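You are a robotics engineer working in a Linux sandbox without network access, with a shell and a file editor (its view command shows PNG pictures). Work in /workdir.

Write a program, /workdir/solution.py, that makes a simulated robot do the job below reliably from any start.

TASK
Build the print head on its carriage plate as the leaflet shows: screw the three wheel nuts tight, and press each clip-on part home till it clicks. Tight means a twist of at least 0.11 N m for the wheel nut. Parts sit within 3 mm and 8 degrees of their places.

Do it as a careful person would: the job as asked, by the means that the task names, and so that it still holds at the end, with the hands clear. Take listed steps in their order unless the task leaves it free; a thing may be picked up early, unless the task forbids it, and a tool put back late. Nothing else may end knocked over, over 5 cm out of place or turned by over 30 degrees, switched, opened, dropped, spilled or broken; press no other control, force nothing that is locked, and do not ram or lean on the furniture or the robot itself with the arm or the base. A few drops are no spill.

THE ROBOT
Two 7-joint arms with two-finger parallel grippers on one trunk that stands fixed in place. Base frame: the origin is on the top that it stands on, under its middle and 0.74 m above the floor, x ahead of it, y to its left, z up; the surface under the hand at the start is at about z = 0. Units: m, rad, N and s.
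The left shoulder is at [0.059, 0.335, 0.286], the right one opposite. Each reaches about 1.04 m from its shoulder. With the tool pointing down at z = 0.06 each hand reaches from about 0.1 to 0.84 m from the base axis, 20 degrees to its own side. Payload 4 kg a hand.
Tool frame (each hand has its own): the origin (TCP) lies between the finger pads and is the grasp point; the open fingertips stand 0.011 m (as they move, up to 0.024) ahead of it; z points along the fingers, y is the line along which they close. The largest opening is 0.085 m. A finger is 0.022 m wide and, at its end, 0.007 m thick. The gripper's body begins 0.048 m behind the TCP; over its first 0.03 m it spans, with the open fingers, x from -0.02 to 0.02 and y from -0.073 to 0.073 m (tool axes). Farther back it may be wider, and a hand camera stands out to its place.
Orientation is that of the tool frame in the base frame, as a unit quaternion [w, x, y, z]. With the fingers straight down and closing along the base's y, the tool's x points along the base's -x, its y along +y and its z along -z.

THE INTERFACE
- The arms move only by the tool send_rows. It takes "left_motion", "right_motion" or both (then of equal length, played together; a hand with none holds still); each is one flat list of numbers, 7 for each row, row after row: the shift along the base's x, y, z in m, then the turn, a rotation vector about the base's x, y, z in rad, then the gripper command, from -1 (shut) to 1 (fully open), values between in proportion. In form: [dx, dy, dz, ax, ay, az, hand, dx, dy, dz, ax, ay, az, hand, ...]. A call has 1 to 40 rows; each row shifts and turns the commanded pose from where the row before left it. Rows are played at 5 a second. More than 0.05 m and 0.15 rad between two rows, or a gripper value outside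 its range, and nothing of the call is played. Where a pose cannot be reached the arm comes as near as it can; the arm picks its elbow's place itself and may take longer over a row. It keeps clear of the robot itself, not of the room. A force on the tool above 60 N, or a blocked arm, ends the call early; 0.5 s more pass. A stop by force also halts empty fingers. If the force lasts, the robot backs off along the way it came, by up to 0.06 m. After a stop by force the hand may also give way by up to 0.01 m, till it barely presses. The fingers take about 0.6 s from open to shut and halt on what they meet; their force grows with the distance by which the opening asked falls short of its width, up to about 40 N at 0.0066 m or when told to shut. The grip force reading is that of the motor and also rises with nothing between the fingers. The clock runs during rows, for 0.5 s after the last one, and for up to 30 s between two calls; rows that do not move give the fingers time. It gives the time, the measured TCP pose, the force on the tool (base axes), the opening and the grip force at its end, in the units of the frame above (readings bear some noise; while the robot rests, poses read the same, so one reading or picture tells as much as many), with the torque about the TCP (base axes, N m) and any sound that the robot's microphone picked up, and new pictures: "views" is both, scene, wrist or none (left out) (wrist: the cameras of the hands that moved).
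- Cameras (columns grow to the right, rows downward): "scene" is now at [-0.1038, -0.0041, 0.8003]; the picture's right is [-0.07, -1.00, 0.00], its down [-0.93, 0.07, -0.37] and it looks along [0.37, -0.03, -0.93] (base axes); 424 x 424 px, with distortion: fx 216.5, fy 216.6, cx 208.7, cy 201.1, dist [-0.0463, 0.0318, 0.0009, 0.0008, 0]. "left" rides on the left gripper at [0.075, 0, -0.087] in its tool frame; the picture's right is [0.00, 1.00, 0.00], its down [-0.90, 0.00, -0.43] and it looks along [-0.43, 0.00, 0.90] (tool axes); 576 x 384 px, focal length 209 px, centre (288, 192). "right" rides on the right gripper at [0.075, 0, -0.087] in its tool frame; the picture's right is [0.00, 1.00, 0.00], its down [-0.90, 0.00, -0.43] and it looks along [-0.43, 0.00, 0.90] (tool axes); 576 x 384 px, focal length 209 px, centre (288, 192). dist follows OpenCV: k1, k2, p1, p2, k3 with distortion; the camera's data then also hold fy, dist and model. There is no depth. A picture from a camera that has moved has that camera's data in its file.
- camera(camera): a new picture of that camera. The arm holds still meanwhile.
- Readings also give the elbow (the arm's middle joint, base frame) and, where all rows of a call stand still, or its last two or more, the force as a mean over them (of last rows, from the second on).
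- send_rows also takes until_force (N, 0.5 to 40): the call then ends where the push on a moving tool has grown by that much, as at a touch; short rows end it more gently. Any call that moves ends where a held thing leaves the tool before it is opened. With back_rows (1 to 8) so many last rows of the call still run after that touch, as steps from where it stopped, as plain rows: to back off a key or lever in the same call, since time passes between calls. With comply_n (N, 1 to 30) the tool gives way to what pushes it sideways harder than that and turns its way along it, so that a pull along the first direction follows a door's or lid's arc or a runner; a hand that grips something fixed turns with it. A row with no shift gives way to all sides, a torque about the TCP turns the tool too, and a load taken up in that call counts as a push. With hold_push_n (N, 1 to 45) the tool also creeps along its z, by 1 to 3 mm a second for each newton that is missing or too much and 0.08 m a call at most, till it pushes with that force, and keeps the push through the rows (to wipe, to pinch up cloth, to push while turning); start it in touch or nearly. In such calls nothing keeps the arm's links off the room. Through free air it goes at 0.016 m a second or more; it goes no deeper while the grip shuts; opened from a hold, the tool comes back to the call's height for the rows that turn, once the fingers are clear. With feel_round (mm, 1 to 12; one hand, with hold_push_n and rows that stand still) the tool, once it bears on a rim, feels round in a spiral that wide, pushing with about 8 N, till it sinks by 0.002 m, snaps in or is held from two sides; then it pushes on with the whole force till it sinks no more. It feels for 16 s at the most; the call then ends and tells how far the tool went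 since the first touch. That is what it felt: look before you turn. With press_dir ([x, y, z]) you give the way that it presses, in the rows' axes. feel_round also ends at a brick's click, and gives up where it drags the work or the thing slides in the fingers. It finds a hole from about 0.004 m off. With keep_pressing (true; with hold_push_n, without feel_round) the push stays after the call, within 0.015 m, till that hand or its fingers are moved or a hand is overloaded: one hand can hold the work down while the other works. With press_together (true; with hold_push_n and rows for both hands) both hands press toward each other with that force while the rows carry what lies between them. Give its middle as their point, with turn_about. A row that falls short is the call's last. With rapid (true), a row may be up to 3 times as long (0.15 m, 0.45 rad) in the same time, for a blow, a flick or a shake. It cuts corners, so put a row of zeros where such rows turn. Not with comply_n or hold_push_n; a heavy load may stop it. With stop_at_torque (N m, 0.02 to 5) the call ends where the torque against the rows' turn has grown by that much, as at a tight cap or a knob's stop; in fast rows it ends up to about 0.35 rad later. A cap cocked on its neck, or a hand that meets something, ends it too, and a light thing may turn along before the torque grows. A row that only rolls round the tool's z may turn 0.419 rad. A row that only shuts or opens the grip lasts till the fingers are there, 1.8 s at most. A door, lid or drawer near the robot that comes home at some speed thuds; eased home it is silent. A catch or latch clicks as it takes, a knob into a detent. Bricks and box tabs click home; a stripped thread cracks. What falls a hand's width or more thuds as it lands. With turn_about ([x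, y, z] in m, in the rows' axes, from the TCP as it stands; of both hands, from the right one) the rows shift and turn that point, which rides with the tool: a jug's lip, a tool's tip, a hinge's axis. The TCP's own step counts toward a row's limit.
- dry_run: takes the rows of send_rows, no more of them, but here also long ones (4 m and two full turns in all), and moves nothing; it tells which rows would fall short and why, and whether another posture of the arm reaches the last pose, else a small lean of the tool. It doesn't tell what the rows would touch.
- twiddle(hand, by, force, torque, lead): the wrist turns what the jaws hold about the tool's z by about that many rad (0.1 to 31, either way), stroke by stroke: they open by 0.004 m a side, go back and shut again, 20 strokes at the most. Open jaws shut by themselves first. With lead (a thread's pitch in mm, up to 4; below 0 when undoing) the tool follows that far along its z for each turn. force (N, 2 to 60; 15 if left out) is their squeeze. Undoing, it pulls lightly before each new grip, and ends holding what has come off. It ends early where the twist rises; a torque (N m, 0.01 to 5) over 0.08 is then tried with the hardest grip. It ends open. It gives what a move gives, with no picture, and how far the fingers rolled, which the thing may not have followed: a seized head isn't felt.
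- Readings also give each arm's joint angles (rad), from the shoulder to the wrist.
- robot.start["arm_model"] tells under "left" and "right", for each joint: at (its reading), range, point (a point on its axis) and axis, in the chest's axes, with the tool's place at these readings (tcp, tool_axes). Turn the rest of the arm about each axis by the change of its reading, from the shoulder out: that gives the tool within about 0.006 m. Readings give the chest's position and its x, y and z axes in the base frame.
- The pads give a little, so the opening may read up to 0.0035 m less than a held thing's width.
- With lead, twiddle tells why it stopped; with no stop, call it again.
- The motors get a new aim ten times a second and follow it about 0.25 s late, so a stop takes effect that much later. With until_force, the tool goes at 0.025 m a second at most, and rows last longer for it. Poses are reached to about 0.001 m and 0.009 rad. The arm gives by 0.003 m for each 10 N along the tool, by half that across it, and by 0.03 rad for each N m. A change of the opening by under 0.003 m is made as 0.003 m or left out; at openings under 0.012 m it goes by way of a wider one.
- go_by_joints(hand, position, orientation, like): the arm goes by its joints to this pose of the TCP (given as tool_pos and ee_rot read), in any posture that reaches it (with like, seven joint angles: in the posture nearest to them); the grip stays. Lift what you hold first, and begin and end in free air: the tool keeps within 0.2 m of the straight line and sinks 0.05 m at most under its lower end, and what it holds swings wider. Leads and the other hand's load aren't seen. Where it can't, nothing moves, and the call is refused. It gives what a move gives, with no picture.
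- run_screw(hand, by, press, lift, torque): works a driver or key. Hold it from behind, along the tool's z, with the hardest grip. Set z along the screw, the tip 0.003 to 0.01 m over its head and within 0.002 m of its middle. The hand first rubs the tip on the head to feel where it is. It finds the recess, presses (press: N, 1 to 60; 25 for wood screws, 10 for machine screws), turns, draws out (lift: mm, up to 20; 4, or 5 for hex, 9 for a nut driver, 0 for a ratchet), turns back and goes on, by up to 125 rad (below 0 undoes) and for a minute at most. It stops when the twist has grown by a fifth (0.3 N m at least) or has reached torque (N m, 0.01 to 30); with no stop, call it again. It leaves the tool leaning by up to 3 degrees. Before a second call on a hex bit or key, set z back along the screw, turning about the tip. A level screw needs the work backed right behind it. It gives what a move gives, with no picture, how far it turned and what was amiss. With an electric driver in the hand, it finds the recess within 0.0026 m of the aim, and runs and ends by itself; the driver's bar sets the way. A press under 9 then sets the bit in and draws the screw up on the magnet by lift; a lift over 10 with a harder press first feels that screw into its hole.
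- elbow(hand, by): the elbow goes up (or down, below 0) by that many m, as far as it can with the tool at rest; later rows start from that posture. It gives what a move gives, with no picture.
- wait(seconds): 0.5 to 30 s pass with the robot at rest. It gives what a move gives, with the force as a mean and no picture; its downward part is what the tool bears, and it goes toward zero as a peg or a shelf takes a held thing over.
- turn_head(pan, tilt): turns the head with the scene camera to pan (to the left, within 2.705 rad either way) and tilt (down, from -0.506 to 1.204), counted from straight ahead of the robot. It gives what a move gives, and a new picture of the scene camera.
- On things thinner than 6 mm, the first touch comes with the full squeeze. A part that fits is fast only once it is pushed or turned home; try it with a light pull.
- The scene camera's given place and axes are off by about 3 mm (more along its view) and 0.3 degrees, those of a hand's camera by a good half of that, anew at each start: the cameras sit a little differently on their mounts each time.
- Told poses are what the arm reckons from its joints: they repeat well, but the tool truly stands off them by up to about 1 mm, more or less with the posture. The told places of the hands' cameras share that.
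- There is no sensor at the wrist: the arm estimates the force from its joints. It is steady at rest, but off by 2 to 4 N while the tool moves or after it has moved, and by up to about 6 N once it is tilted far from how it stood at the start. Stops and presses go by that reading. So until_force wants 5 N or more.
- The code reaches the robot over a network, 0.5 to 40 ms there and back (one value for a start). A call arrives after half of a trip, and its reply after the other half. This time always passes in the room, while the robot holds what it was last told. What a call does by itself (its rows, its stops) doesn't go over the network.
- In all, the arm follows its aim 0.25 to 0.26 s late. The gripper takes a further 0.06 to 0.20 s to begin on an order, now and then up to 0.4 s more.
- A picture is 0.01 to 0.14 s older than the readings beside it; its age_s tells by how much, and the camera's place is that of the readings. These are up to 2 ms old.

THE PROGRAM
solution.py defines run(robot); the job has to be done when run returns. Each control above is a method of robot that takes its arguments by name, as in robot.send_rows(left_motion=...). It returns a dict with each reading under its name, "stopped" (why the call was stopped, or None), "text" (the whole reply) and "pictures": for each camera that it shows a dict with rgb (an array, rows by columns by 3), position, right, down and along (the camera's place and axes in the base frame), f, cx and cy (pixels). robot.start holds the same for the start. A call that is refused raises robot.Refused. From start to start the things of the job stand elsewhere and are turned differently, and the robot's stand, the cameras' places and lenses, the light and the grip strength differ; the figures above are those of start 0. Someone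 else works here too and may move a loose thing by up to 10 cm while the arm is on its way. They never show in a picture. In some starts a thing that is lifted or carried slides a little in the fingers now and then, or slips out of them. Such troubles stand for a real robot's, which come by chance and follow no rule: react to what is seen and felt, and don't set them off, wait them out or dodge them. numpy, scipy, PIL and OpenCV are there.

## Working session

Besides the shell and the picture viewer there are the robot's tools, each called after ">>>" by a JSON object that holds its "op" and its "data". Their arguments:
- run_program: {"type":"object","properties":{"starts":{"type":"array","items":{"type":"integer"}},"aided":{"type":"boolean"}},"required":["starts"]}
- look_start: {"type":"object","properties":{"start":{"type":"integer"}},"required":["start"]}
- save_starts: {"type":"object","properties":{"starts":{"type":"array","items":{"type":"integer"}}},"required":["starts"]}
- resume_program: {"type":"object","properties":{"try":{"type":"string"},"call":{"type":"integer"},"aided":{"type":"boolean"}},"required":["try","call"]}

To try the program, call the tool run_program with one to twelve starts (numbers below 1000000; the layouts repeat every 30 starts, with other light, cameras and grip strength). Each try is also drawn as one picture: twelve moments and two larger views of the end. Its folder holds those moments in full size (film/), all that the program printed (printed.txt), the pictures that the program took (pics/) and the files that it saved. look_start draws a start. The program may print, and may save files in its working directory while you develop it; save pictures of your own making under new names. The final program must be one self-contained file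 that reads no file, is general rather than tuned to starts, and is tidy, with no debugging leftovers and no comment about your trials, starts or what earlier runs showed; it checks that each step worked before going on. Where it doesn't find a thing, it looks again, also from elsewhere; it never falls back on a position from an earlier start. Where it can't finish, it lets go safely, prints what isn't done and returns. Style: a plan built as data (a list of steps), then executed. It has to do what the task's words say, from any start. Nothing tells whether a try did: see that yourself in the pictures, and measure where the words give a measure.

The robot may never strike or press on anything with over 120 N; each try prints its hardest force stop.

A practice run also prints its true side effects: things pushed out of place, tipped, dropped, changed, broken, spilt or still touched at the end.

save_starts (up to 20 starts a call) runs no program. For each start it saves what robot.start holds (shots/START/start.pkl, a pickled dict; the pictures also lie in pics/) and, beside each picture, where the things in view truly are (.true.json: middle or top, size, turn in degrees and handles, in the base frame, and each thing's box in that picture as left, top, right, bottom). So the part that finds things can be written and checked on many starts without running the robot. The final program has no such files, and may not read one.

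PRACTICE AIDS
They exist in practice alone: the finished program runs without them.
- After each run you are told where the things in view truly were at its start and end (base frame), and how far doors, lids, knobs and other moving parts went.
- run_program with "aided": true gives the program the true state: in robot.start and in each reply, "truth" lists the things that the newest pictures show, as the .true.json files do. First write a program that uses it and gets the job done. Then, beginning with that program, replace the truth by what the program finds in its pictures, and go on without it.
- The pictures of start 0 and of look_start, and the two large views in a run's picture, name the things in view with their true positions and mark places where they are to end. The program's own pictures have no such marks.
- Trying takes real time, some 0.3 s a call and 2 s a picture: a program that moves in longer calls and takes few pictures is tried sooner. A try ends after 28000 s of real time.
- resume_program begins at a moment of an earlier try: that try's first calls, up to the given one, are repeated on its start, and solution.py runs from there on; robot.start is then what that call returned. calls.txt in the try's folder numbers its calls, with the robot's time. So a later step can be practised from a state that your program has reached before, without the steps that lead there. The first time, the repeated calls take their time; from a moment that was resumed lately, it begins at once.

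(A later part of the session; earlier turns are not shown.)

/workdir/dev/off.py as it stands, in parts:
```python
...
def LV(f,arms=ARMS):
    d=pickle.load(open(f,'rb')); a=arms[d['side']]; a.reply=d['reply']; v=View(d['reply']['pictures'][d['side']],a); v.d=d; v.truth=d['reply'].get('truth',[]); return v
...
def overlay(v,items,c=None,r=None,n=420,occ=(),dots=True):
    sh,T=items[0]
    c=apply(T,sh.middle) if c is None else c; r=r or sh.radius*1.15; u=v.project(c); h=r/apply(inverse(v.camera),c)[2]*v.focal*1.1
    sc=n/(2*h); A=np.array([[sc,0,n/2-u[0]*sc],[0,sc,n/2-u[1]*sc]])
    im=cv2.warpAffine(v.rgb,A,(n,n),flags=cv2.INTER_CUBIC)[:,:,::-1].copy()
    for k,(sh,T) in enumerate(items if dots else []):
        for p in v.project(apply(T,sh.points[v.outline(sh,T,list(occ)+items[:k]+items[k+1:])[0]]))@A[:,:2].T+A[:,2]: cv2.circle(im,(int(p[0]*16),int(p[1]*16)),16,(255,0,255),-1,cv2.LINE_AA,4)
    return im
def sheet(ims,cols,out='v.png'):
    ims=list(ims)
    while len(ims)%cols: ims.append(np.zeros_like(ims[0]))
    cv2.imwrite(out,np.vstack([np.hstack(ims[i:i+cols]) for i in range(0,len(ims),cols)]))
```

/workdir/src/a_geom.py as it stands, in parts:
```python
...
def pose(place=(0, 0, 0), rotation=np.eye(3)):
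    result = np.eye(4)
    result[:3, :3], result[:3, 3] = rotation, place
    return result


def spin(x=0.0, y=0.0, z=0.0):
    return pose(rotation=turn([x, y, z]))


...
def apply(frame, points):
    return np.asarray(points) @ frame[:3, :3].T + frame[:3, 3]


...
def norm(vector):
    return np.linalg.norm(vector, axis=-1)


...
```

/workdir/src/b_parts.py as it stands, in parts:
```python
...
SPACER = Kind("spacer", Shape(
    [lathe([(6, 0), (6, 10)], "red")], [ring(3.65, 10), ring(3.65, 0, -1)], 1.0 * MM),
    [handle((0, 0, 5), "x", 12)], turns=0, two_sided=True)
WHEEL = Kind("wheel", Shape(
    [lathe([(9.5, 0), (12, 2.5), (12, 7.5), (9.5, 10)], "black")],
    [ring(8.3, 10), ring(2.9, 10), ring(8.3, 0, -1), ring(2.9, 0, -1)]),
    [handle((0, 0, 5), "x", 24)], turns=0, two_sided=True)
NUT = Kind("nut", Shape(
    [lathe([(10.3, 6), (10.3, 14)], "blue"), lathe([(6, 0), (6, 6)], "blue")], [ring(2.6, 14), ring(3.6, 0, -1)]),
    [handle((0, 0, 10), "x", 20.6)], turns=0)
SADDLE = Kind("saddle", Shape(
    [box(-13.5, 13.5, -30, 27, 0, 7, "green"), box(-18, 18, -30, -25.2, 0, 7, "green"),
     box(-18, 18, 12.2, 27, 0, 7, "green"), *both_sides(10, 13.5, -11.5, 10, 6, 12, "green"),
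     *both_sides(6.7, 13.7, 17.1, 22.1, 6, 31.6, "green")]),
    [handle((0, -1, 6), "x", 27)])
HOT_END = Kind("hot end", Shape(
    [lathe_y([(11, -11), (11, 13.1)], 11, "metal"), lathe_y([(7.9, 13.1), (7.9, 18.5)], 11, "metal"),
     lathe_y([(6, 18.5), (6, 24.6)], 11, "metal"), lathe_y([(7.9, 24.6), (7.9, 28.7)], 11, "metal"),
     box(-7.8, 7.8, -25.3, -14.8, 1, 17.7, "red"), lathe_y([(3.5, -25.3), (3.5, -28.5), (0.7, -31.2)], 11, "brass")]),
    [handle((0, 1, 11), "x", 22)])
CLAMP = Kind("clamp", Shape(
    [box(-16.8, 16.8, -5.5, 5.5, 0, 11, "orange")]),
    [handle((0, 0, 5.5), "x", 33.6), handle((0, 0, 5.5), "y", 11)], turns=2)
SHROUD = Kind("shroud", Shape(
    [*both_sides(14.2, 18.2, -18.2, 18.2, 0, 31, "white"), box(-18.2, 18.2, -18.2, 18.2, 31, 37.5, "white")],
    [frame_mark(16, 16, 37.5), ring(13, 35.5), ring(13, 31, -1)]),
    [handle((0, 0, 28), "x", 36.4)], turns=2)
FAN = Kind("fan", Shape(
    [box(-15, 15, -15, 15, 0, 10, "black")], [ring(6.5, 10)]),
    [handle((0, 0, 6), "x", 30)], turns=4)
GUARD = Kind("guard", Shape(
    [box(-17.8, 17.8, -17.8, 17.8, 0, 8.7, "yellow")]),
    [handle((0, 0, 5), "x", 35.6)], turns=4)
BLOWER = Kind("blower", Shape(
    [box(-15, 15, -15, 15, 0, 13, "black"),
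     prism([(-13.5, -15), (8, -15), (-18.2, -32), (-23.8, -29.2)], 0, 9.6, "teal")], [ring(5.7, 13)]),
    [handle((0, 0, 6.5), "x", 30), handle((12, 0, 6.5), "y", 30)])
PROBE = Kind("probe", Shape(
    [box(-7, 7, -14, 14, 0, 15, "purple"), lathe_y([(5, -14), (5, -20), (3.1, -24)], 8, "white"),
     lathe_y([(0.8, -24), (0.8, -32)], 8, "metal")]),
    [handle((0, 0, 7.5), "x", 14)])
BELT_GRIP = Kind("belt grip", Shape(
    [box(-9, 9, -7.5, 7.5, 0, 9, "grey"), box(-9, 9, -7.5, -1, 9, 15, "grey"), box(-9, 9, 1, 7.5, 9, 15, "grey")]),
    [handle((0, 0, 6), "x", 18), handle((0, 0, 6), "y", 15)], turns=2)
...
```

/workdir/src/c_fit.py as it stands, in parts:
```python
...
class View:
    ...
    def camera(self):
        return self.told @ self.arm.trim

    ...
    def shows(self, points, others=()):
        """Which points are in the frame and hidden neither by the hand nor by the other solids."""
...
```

```bash
cd /workdir && cat dev/off.py dev/xlib.py dev/x2.py dev/x3.py dev/a4.py tab.py dev/a2.py
```

```text
import glob,pickle,time,sys,os
for f in sorted(glob.glob('/workdir/src/*.py')): exec(open(f).read())
np.set_printoptions(precision=2,suppress=True,linewidth=170)
class FakeArm(Arm):
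    def __init__(s,side): s.side=side; s.trim=np.eye(4)
ARMS={s:FakeArm(s) for s in('left','right')}
def LV(f,arms=ARMS):
    d=pickle.load(open(f,'rb')); a=arms[d['side']]; a.reply=d['reply']; v=View(d['reply']['pictures'][d['side']],a); v.d=d; v.truth=d['reply'].get('truth',[]); return v
def show(T): return np.r_[T[:3,3]/MM,np.degrees(turn_of(T))]
def overlay(v,items,c=None,r=None,n=420,occ=(),dots=True):
    sh,T=items[0]
    c=apply(T,sh.middle) if c is None else c; r=r or sh.radius*1.15; u=v.project(c); h=r/apply(inverse(v.camera),c)[2]*v.focal*1.1
    sc=n/(2*h); A=np.array([[sc,0,n/2-u[0]*sc],[0,sc,n/2-u[1]*sc]])
    im=cv2.warpAffine(v.rgb,A,(n,n),flags=cv2.INTER_CUBIC)[:,:,::-1].copy()
    for k,(sh,T) in enumerate(items if dots else []):
        for p in v.project(apply(T,sh.points[v.outline(sh,T,list(occ)+items[:k]+items[k+1:])[0]]))@A[:,:2].T+A[:,2]: cv2.circle(im,(int(p[0]*16),int(p[1]*16)),16,(255,0,255),-1,cv2.LINE_AA,4)
    return im
def sheet(ims,cols,out='v.png'):
    ims=list(ims)
    while len(ims)%cols: ims.append(np.zeros_like(ims[0]))
    cv2.imwrite(out,np.vstack([np.hstack(ims[i:i+cols]) for i in range(0,len(ims),cols)]))

import pickle
np.set_printoptions(precision=2,suppress=True,linewidth=170)
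NAMES={'spacer':'wheel spacer','wheel':'carriage wheel','nut':'wheel nut','saddle':'hot end saddle','hot end':'hot end','clamp':'hot end clamp','shroud':'fan shroud','fan':'hot end fan','guard':'fan guard','blower':'part blower','probe':'bed probe','belt grip':'belt grip'}
CNT=[0]
def snap(a,tag,**kw):
    o=a.robot.camera(camera=a.side); v=View(o['pictures'][a.side],a); r={k:x for k,x in {**a.reply,**o}.items() if k not in('arm_model',)}
    pickle.dump(dict(reply=r,side=a.side,trim=a.trim,**kw),open(f'{CNT[0]:03d}_{tag}.pkl','wb')); CNT[0]+=1
    v.truth=o.get('truth',[]); return v
def tpose(kind,t):
    return pose(t['centre'])@spin(z=np.radians(t['yaw']))@pose(-kind.shape.middle)
def show(T): return np.r_[T[:3,3]/MM,np.degrees(turn_of(T))]
def extra(a): 
    skip=('left_','right_','time_s','chest','head','truth','pictures')
    return ' | '.join(l for l in a.reply['text'].split('\n') if l and not l.startswith(skip))[:420]
import time
def run(robot):
    t0=time.time()
    A={s:Arm(robot,s) for s in('left','right')}; sg={'left':1,'right':-1}
    park=lambda a: pointing_down(0.36,0.42*sg[a.side],0.2,np.pi)
    for a in A.values(): a.swing(park(a))
    T={}; PP={}
    def note(ts):
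        for t in ts:
            if not any(norm(np.array(t['centre'])-u['centre'])<0.003 for u in T.get(t['name'],[])): T.setdefault(t['name'],[]).append(t)
    note(robot.start['truth'])
    for a in A.values():
        V=[]; note(snap(a,'park').truth)
        for k in (-1,0,1):
            a.travel(pointing_down(0.318,0.005,0.09+0.03*abs(k),np.pi+k*1.5+0.4*sg[a.side]*-1)); V.append(snap(a,'plate')); note(V[-1].truth)
        a.travel(park(a))
        P=PP[a]=calibrate(V,shift(0.318,0.005,PLATE_TOP)@spin(z=-np.pi/2)); print('plate',show(P),show(a.trim),agreement(V,PLATE,P))
    print({k:len(v) for k,v in T.items()})
    jobs=[(SPACER,(*s,0),0,3,0) for s in STUDS]+[(WHEEL,(*s,10),0,3,0) for s in STUDS]+[(NUT,(*s,20.5),0,4,0) for s in STUDS[2:]]
    jobs+=[(SADDLE,(0,-36.7,0),0,3,1),(HOT_END,(0,-38.6,7),0,3,1),(CLAMP,(0,-17.1,24),0,2.5,1),(SHROUD,(0,-43,0),0,5,1),(FAN,(0,-43,35.5),0,2.5,1),(GUARD,(0,-43,41),0,2.5,1),
           (BLOWER,(50,-40,0),1,3,1),(PROBE,(-50,-40,0),0,-1,1),(BELT_GRIP,(-56,16,0),1,2,1),(BELT_GRIP,(56,16,0),1,2,1)]
    jobs=jobs[:6]+jobs[7:]+jobs[6:7]
    placed=[]; cur=None
    for kind,seat,hi,depth,clip in jobs:
      try:
        t=T[NAMES[kind.name]].pop(0); X=tpose(kind,t); sh=kind.shape; key=kind.name.replace(' ','')
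        h=kind.handles[hi]; pt=h.point.copy()
        if kind is BLOWER: pt[0]=0.0195
        best=None
        for a in A.values():
          S=PP[a]@shift(*(MM*np.array(seat)))
          if kind.turns==0: X=pose(X[:3,3],S[:3,:3])
          for k in range(max(kind.turns,1)):
            Xk=X@spin(z=2*np.pi*k/max(kind.turns,1))
            for fl in(0,np.pi):
                G=pose(pt)@spin(z=np.arctan2(h.axis[1],h.axis[0])-np.pi/2+fl)@DOWN@shift(z=depth*MM-fingertip(h.width))
                q=[a.chain.solve(F@G) for F in(Xk,S)]
                if any(x is None for x in q): continue
                c=max(abs(x[6]) for x in q)+3*(a.side!=('left' if X[1,3]>0.03 else 'right'))
                if best is None or c<best[0]: best=c,Xk,G,a
        _,X,G,a=best; P=PP[a]; S=P@shift(*(MM*np.array(seat)))
        if cur is not None and cur is not a: cur.travel(park(cur))
        cur=a; others=[(s_,P@f) for s_,f in placed]
        print('=====',kind.name,a.side,'t',a.reply['time_s'],round(time.time()-t0))
        for att in range(3):
            a.travel(shift(z=0.07)@X@G,h.width+0.014); v=snap(a,key+'_pre')
            tt=min([u for u in v.truth if u['name']==t['name']] or [t],key=lambda u:norm(np.array(u['centre'])-t['centre']))
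            if norm(np.array(tt['centre'])-t['centre'])<0.002: break
            print('moved',tt); X=pose(np.array(tt['centre'])-t['centre'])@X; t=tt
        rd=spread((2,2,0.1),(0.1,0.1,0.01 if kind.turns==0 else 4))
        X1=fit([v],sh,X,rd); print('fit',show(inverse(X)@X1),agreement([v],sh,X1))
        st=a.follow([X1@G],pace=0.02,pause=1)
        v2=snap(a,key+'_at'); X2=fit([v2],sh,X1,rd); print('at',st,show(inverse(X1)@X2),agreement([v2],sh,X2))
        a.grip(0); print('width',a.opening,a.reading('grip_force'))
        H0=inverse(a.tool)@X2; H0[1,3]=0
        a.follow([shift(z=0.07)@X1@G]); 
        top=(STUD_HEIGHT-seat[2]+3 if not clip else 9 if kind not in(HOT_END,SHROUD) else 26)*MM
        a.travel(shift(z=0.07-seat[2]*MM*0.5)@S@G); a.follow([shift(z=top+0.003)@S@G],pause=1)
        v=snap(a,key+'_hover',P=P,H0=H0)
        H=inverse(a.tool)@fit([v],sh,a.tool@H0,spread((1,1,0.15),(2,2,0.01 if kind.turns==0 else 2)))
        P1=fit([v],PLATE,P,spread((1,1,0.01),(0.01,0.01,0.3)),(2,1.5,1.5),others=others+[(sh,a.tool@H)])
        print('hand',show(inverse(H0)@H),agreement([v],sh,a.tool@H),'plate',show(inverse(P)@P1),agreement([v],PLATE,P1,others+[(sh,a.tool@H)]))
        S=P1@shift(*(MM*np.array(seat)))
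        goal=S@G
        if kind.turns: goal=goal@spin(z=-turn_of(G@H)[2]*-1)
        c=apply(goal@H,sh.middle)-apply(S,sh.middle); goal[:3,3]-=c
        a.follow([shift(z=top)@goal])
        def rep(tag,st): print('  ',tag,st and st[:12],'rel',(a.tool[:3,3]-goal[:3,3])/MM,'F',a.reading('ft_force'),'t',a.reply['time_s'],'clicks',a.clicks)
        rep('hover',None)
        rep('touch',a.follow([shift(z=-0.012)@goal],pace=0.003,until_force=6))
        v=snap(a,key+'_touch',P=P)
        if clip:
            a.clicks=0
            for f in (10,17,24,31,40):
                rep(f'push{f}',a.follow([shift(z=-0.02)@a.aim],pace=0.002,until_force=f))
                if a.clicks: break
            else:
                a.follow([a.aim],pause=15,hold_push_n=25,feel_round=3); rep('feel',None); print(extra(a))
        if kind is NUT:
            base=a.aim.copy(); q=a.reading('joint angles'); print(q)
            sgn=np.sign(a.chain.axes[6]@a.chain.tool[:3,2]); ang=0; z=0
            def roll(to,dz,opening):
                n=int(np.ceil(abs(to-roll.at)/0.41)); path=[shift(z=roll.z+dz*k/n)@base@spin(z=roll.at+(to-roll.at)*k/n) for k in range(1,n+1)]
                st=a.follow(path,opening,roll=0.415); roll.at=to; roll.z+=dz; print('   roll',st,a.reply['time_s'],round(time.time()-t0),a.reading('joint angles'),(a.tool[:3,3]-goal[:3,3])/MM,a.reading('ft_force'),a.reading('moment'),a.opening)
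            roll.at=0; roll.z=-0.0005; mid=-q[6]*sgn
            roll(mid+2.7,-0.8*MM*(mid+2.7)/6.28,0.018)
            for k in range(4):
                a.grip(0.029); roll(mid-2.7,0,None); a.grip(0.018); roll(mid+2.7,-0.8*MM*5.4/6.28,None)
            snap(a,'nut_mid',P=P)
            for k in range(3):
                st=a.call('twiddle',hand=a.side,by=31,force=15,torque=0.16,lead=0.8); rep('twiddle',st); print(extra(a),round(time.time()-t0))
                if st: break
        a.grip(h.width+0.008); a.follow([shift(z=0.06)@a.aim],pause=1); v=snap(a,key+'_done',P=P)
        F=fit([v],sh,S,spread((2,2,3),(2,2,0.01 if kind.turns==0 else 2)),others=others); print('final',show(inverse(P)@F),agreement([v],sh,F,others))
        tt=min([u for u in v.truth if u['name']==t['name']] or [t],key=lambda u:norm(np.array(u['centre'])[:2]-S[:2,3])); print('truth',tt['centre'],tt['foot_top_z'],tt['tilt'],tt['yaw'])
        placed.append((sh,shift(*(MM*np.array(seat)))))
      except Exception as e:
        import traceback; traceback.print_exc(); print('EXC',repr(e)); cur.grip(0.05); cur.follow([shift(z=0.06)@cur.aim])
    cur.travel(park(cur)); print('\n'*3+'.'*3000)
def run(robot):
    A={s:Arm(robot,s) for s in('left','right')}; sg={'left':1,'right':-1}
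    park=lambda a: pointing_down(0.36,0.40*sg[a.side],0.17,np.pi)
    def st(a,tag): print(a.side,tag,a.reply['time_s'],a.reading('joint angles'),a.reading('elbow'),round(norm(a.tool[:3,3]-goal[:3,3])/MM,1))
    for a in A.values():
        goal=park(a); s=a.travel(goal); st(a,'park '+str(s)); a.call('elbow',hand=a.side,by=0.2); st(a,'elbow '+extra(a))
    for a in A.values():
        s=sg[a.side]; plate=None
        for k,goal in enumerate([pointing_down(0.34,s*0.36,0.17,np.pi)@spin(y=-0.35),pointing_down(0.42,s*0.36,0.17,np.pi),pointing_down(0.42,s*0.11,0.17,np.pi),pointing_down(0.24,s*0.08,0.17,np.pi),pointing_down(0.16,-s*0.08,0.17,np.pi-s*np.pi/2)]):
            r=a.travel(goal); st(a,f'v{k} {r}'); v=snap(a,f's{k}')
            plate=next((t for t in v.truth if t['name']=='carriage plate'),plate)
        if plate:
            for k in (1,0,-1):
                goal=pointing_down(*plate['centre'][:2],0.09+0.03*abs(k),np.pi-s*(k*1.5+0.6)); r=a.travel(goal); st(a,f'p{k} {r}'); snap(a,'plate')
        goal=park(a); a.travel(goal); st(a,'park')
    print('done')
exec(open('dev/off.py').read())
seen={}
for f in sorted(glob.glob('runs/012_start*/*.pkl')):
    d=pickle.load(open(f,'rb')); s=f.split('/')[1]
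    for t in d['reply']['truth']:
        if t['name'] in('print head project board','carriage plate') or 'lea' in t['name']: seen[(t['name'],s)]=t
for k in sorted(seen)[::3]: t=seen[k]; print(k,t['centre'],t['size'],t['yaw'],t['foot_top_z'])
print({t['name'] for f in glob.glob('runs/012_start7/*.pkl') for t in pickle.load(open(f,'rb'))['reply']['truth']})
V=[LV(f) for f in sorted(glob.glob('runs/012_start7/*.pkl'))]
P={}
for s in ARMS:
    W=[v for v in V if v.arm.side==s][5:]; P[s]=calibrate(W,shift(0.318,0.005,PLATE_TOP)@spin(z=-np.pi/2)); print(show(P[s]))
def ortho(v,X0,X1,Y0,Y1,z,st=0.25):
    X,Y=np.meshgrid(np.arange(X0,X1,st),np.arange(Y1,Y0,-st)); im=v.sample(v.project(apply(P[v.arm.side],np.stack([X,Y,0*X+z],-1)*MM)),v.rgb)[:,:,::-1].copy()
    for k in range(int(np.ceil(X0/10))*10,X1,10): c=int((k-X0)/st); cv2.line(im,(c,0),(c,8),(255,0,0)); k%20==0 and cv2.putText(im,str(k),(c-14,20),0,0.4,(255,0,0))
    for k in range(int(np.ceil(Y0/10))*10,Y1,10): r=int((Y1-k)/st); cv2.line(im,(0,r),(8,r),(255,0,0)); cv2.putText(im,str(k),(10,r+4),0,0.4,(255,0,0))
    return im
sheet([ortho(V[1],-370,-230,120,220,0),ortho(V[2],-370,-230,120,220,0),ortho(V[9],230,370,120,220,0),ortho(V[6],-90,50,0,100,0),ortho(V[3],-70,70,-150,-50,0),ortho(V[0],-370,-230,-150,-50,0)],3)
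import json,glob,collections,pickle
by=collections.defaultdict(list)
for s in range(30):
    seen={}
    for c in ['scene','left','right']:
        try: t=json.load(open(f'shots/{s}/pics/000_{c}.true.json'))
        except: continue
        for th in t['things']:
            seen[(th['name'],tuple(th['centre']))]=th
    for k,th in seen.items(): by[k[0]].append((s,th))
for n,l in by.items():
    print('==',n,len(l))
    for s,th in l: print(s,th['centre'],th['size'],th['yaw'],th['tilt'],th['foot_top_z'],{k:v for k,v in th.items() if k not in('name','centre','size','yaw','tilt','foot_top_z','box')} or '')
exec(open('dev/off.py').read())
R='runs/010_start22/'
V=[LV(f) for f in sorted(glob.glob(R+'*_plate.pkl'))]
P={}
for s in ARMS:
    W=[v for v in V if v.arm.side==s]; P[s]=calibrate(W,shift(0.320,0.002,PLATE_TOP)@spin(z=-1.55)); print(show(P[s]),show(ARMS[s].trim),agreement(W,PLATE,P[s]))
ims=[]
for key,kind,seat in [('spacer_done',SPACER,(-35,58,0)),('wheel_done',WHEEL,(-35,58,10)),('nut_done',NUT,(-35,58,20.5)),('saddle_done',SADDLE,(0,-34,2)),('shroud_done',SHROUD,(0,-43,0)),('fan_done',SADDLE,(0,-36.5,0)),('fan_done',FAN,(0,-43,35.5)),('blower_done',BLOWER,(50,-40,0)),('blower_done',SADDLE,(0,-36.5,0)),('blower_done',SHROUD,(0,-43,0)),('probe_done',PROBE,(-50,-40,0)),('probe_done',SADDLE,(0,-36.5,0))]:
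    v=LV(sorted(glob.glob(R+f'*{key}.pkl'))[0]); p=P[v.arm.side]; S=p@shift(*MM*np.array(seat))
    occ=[(SHROUD.shape,p@shift(0,-0.043,0)),(FAN.shape,p@shift(0,-0.043,0.0355))] if kind is SADDLE and key!='saddle_done' else []
    F=fit([v],kind.shape,S,spread((2,2,1),(4,4,0.01 if kind.turns==0 else 2)),others=occ); print(key,kind.name,show(inverse(p)@F),agreement([v],kind.shape,F,occ))
    ims.append(overlay(v,[(kind.shape,F)],n=330,occ=occ))
sheet(ims,4)
```

View /workdir/v.png

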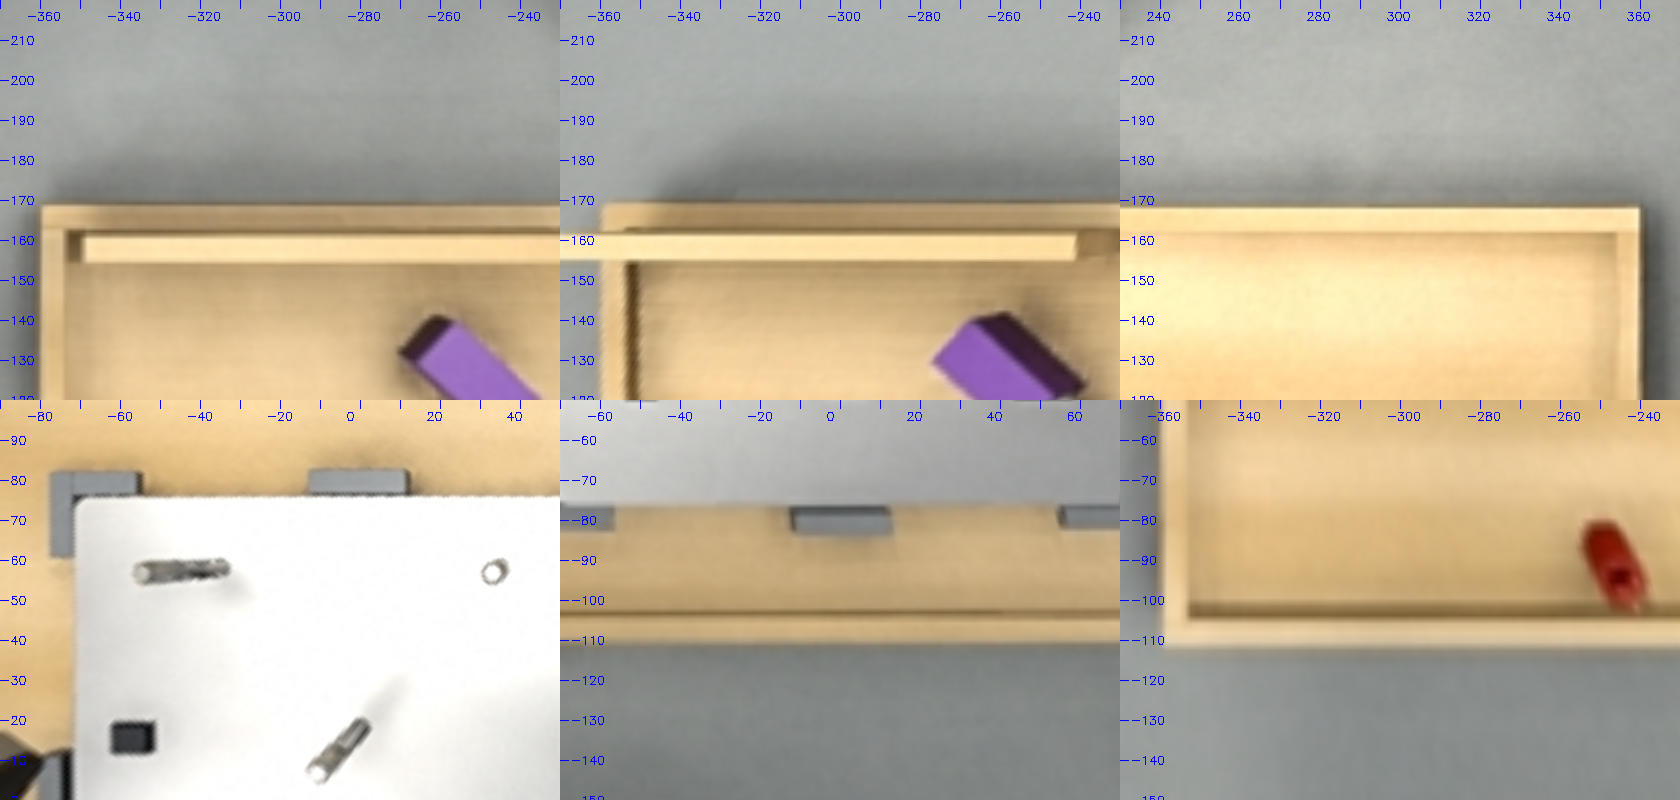

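View /workdir/start0/pics/000_scene.png

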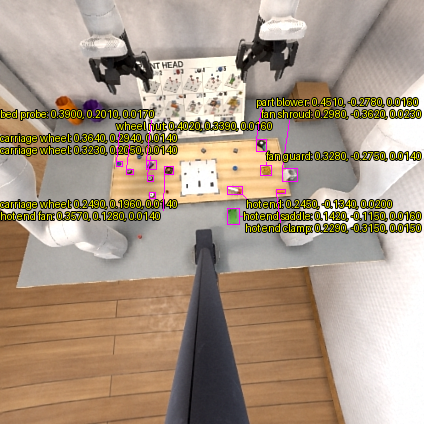

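```bash
cd /workdir && ls runs runs/011_start22 | tr '\n' ' ' | cut -c1-900; echo; ls runs/011_start22 | grep -v pkl; tail -5 runs/011_start22/calls.txt | cut -c1-300; grep -n -i "twiddle" -A2 runs/011_start22/printed.txt | cut -c1-600 | head -20; python3 - <<'E'
import pickle
d=pickle.load(open('/workdir/shots/15/start.pkl','rb'))
print(d.keys()); print({k:(v.keys()) for k,v in d['pictures'].items()}); print(d['arm_model']['left'])
E
```

```text
runs: 002_start1 004_start0 005_start0 006_start22 007_start22 008_start22 009_start22 010_start22 011_start22 011_start52 012_start0 012_start10 012_start14 012_start15 012_start17 012_start19 012_start23 012_start27 012_start28 012_start29 012_start3 012_start7  runs/011_start22: 000_park.pkl 001_plate.pkl 002_plate.pkl 003_plate.pkl 004_park.pkl 005_plate.pkl 006_plate.pkl 007_plate.pkl 008_spacer_pre.pkl 009_spacer_at.pkl 010_spacer_hover.pkl 011_spacer_touch.pkl 012_spacer_done.pkl 013_spacer_pre.pkl 014_spacer_at.pkl 015_spacer_hover.pkl 016_spacer_touch.pkl 017_spacer_done.pkl 018_spacer_pre.pkl 019_spacer_at.pkl 020_spacer_hover.pkl 021_spacer_touch.pkl 022_spacer_done.pkl 023_wheel_pre.pkl 024_wheel_at.pkl 025_wheel_hover.pkl 026_wheel_touch.pkl 027_wheel_done.pkl 028_wheel_pre.pkl 029_wheel_at.pkl 030_wheel_hover.pkl 031_wheel_touch.pkl 032_wheel_done.pkl 033_wheel_pre.pkl 034_

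calls.txt
film
film.png
pics
printed.txt
solution.py
333 547.8 s twiddle
334 548.6 s send_rows
335 549.7 s send_rows
336 549.7 s camera
337 555.6 s send_rows
204:   twiddle the twist at rel [ 0.72 -0.52  0.02] F [-0.2  1.4  1.3] t 547.8 clicks 1
205-fingers rolled: 12.915 | strokes: 6 | stopped: the twist at the wrist rose to the torque asked for 1120
206-final [-0.08 19.73 14.89 -0.31  0.59 -0.  ] (np.float64(0.48953383475283674), 104)
dict_keys(['stopped', 'text', 'time_s', 'left_tool_pos', 'left_ee_rot', 'left_ft_force', 'left_moment', 'left_grip_width', 'left_grip_force', 'left_joint angles', 'left_elbow', 'right_tool_pos', 'right_ee_rot', 'right_ft_force', 'right_moment', 'right_grip_width', 'right_grip_force', 'right_joint angles', 'right_elbow', 'chest position', 'chest axes', 'head pan, tilt', 'pictures', 'arm_model'])
{'scene': dict_keys(['position', 'right', 'down', 'along', 'f', 'cx', 'cy', 'fy', 'dist', 'model', 'age_s', 'rgb']), 'right': dict_keys(['position', 'right', 'down', 'along', 'f', 'cx', 'cy', 'age_s', 'rgb']), 'left': dict_keys(['position', 'right', 'down', 'along', 'f', 'cx', 'cy', 'age_s', 'rgb'])}
{'at': [0.88925, 0.43563, 0.05428, 1.4015, -0.02391, 1.30638, 2.30698], 'range': [[-3.05433, 3.05433], [-2.19911, 2.19911], [-3.05433, 3.05433], [0.03491, 2.53073], [-3.05433, 3.05433], [-2.04204, 2.04204], [-3.05433, 3.05433]], 'point': [[0.06, 0.33, -0.1283], [0.0642, 0.3334, 0.0], [0.125, 0.2685, 0.1908], [0.1762, 0.1953, 0.3814], [0.3066, 0.0421, 0.3265], [0.3752, -0.0337, 0.2987], [0.3749, -0.0337, 0.1312]], 'axis': [[0.0, 0.0, -1.0], [0.7766, 0.63, 0.0], [0.2658, -0.3277, 0.9066], [0.7445, 0.6673, 0.0229], [0.6485, -0.7145, -0.2626], [0.7405, 0.6721, -0.0001], [-0.001, 0.0009, -1.0]], 'slides': [False, False, False, False, False, False, False], 'tcp':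 [0.3748, -0.0336, -0.0108], 'tool_axes': [[-1.0, -0.0008, 0.001], [-0.0008, 1.0, 0.0009], [-0.001, 0.0009, -1.0]]}
```

```bash
cd /workdir && cat > dev/b1.py <<'E'
exec(open('dev/off.py').read())
ims=[]
for s in (15,19,7):
    fs=sorted(glob.glob(f'runs/012_start{s}/*_s[0-3].pkl'))
    for f in [fs[0],fs[2],fs[4]]: ims.append(LV(f).rgb[:,:,::-1])
sheet(ims,3)
E
python3 dev/b1.py
```

```text
(no output)
```

View /workdir/v.png

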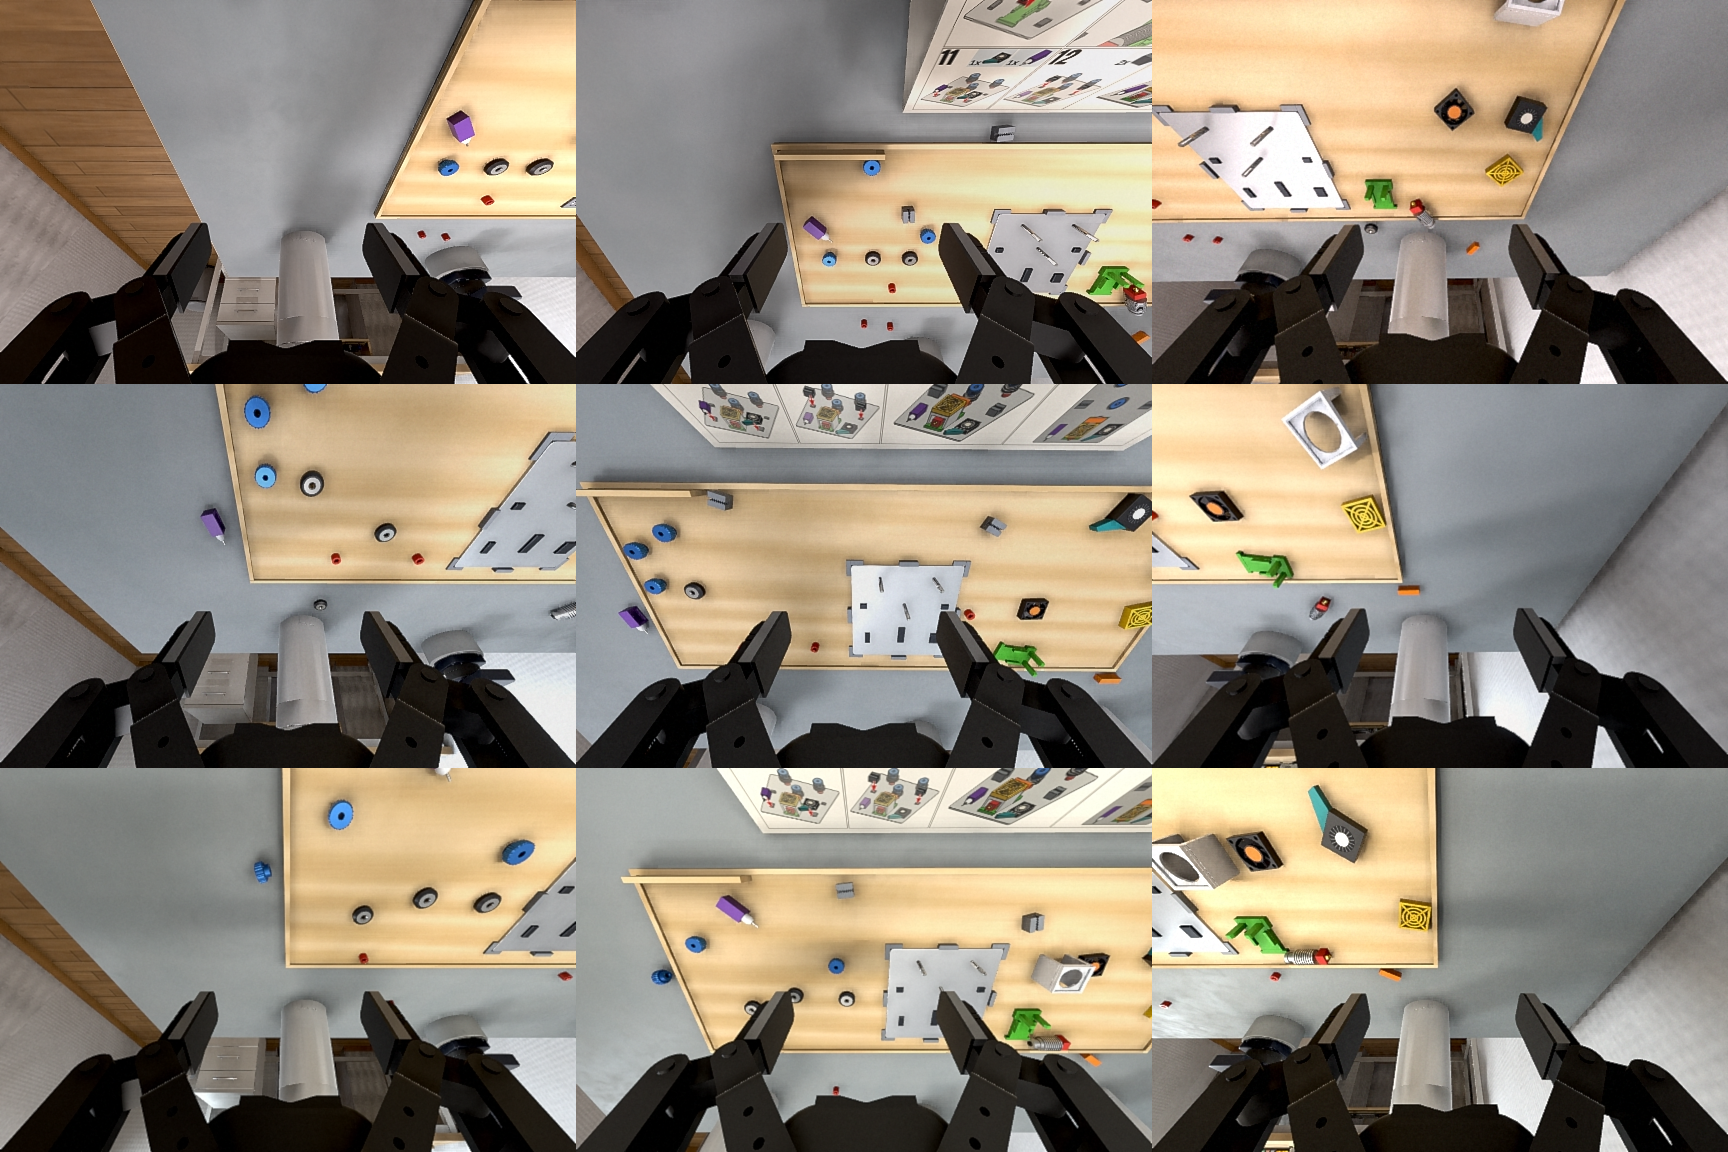

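```bash
cd /workdir && cat >> dev/off.py <<'E'
import json
NAMES={'spacer':'wheel spacer','wheel':'carriage wheel','nut':'wheel nut','saddle':'hot end saddle','hot end':'hot end','clamp':'hot end clamp','shroud':'fan shroud','fan':'hot end fan','guard':'fan guard','blower':'part blower','probe':'bed probe','belt grip':'belt grip'}
ALL=[SPACER,WHEEL,NUT,SADDLE,HOT_END,CLAMP,SHROUD,FAN,GUARD,BLOWER,PROBE,BELT_GRIP]
BYNAME={NAMES[k.name]:k for k in ALL}
S12=[0,3,7,10,14,15,17,19,23,27,28,29]
def tpose(kind,t): return pose(t['centre'])@spin(z=np.radians(t['yaw']))@pose(-kind.shape.middle)
def survey(s,pat='*_s[0-9].pkl'): return [LV(f) for f in sorted(glob.glob(f'/workdir/runs/012_start{s}/'+pat))]
def truths(V):
    T=[]
    for v in V:
        for t in v.truth:
            if not any(u['name']==t['name'] and norm(np.array(t['centre'])-u['centre'])<0.003 for u in T): T.append(t)
    return T
E
cat > dev/b2.py <<'E'
exec(open('dev/off.py').read())
rows={k:[] for k in ALL}
for s in S12:
    V=survey(s); T=truths(V); print(s,sum(t['name'] in BYNAME for t in T),end='; ')
    for k in ALL:
        ts=[t for t in T if BYNAME.get(t['name']) is k]
        if not ts: rows[k].append(np.zeros((110,110,3),np.uint8)); continue
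        t=min(ts,key=lambda t:t['centre'][2]-0.001*t['tilt']); X=tpose(k,t); c=np.array(t['centre'])
        W=[v for v in V if v.shows(apply(X,k.shape.corners)).all()] or V
        v=min(W,key=lambda v:norm(v.camera[:3,3]-c))
        rows[k].append(overlay(v,[(k.shape,X)],r=max(0.022,k.shape.radius*1.1),n=110,dots=False))
sheet([i for k in ALL for i in rows[k]],12)
E
python3 dev/b2.py
```

```text
0 17; 3 19; 7 19; 10 19; 14 19; 15 19; 17 19; 19 18; 23 19; 27 19; 28 19; 29 18; 
```

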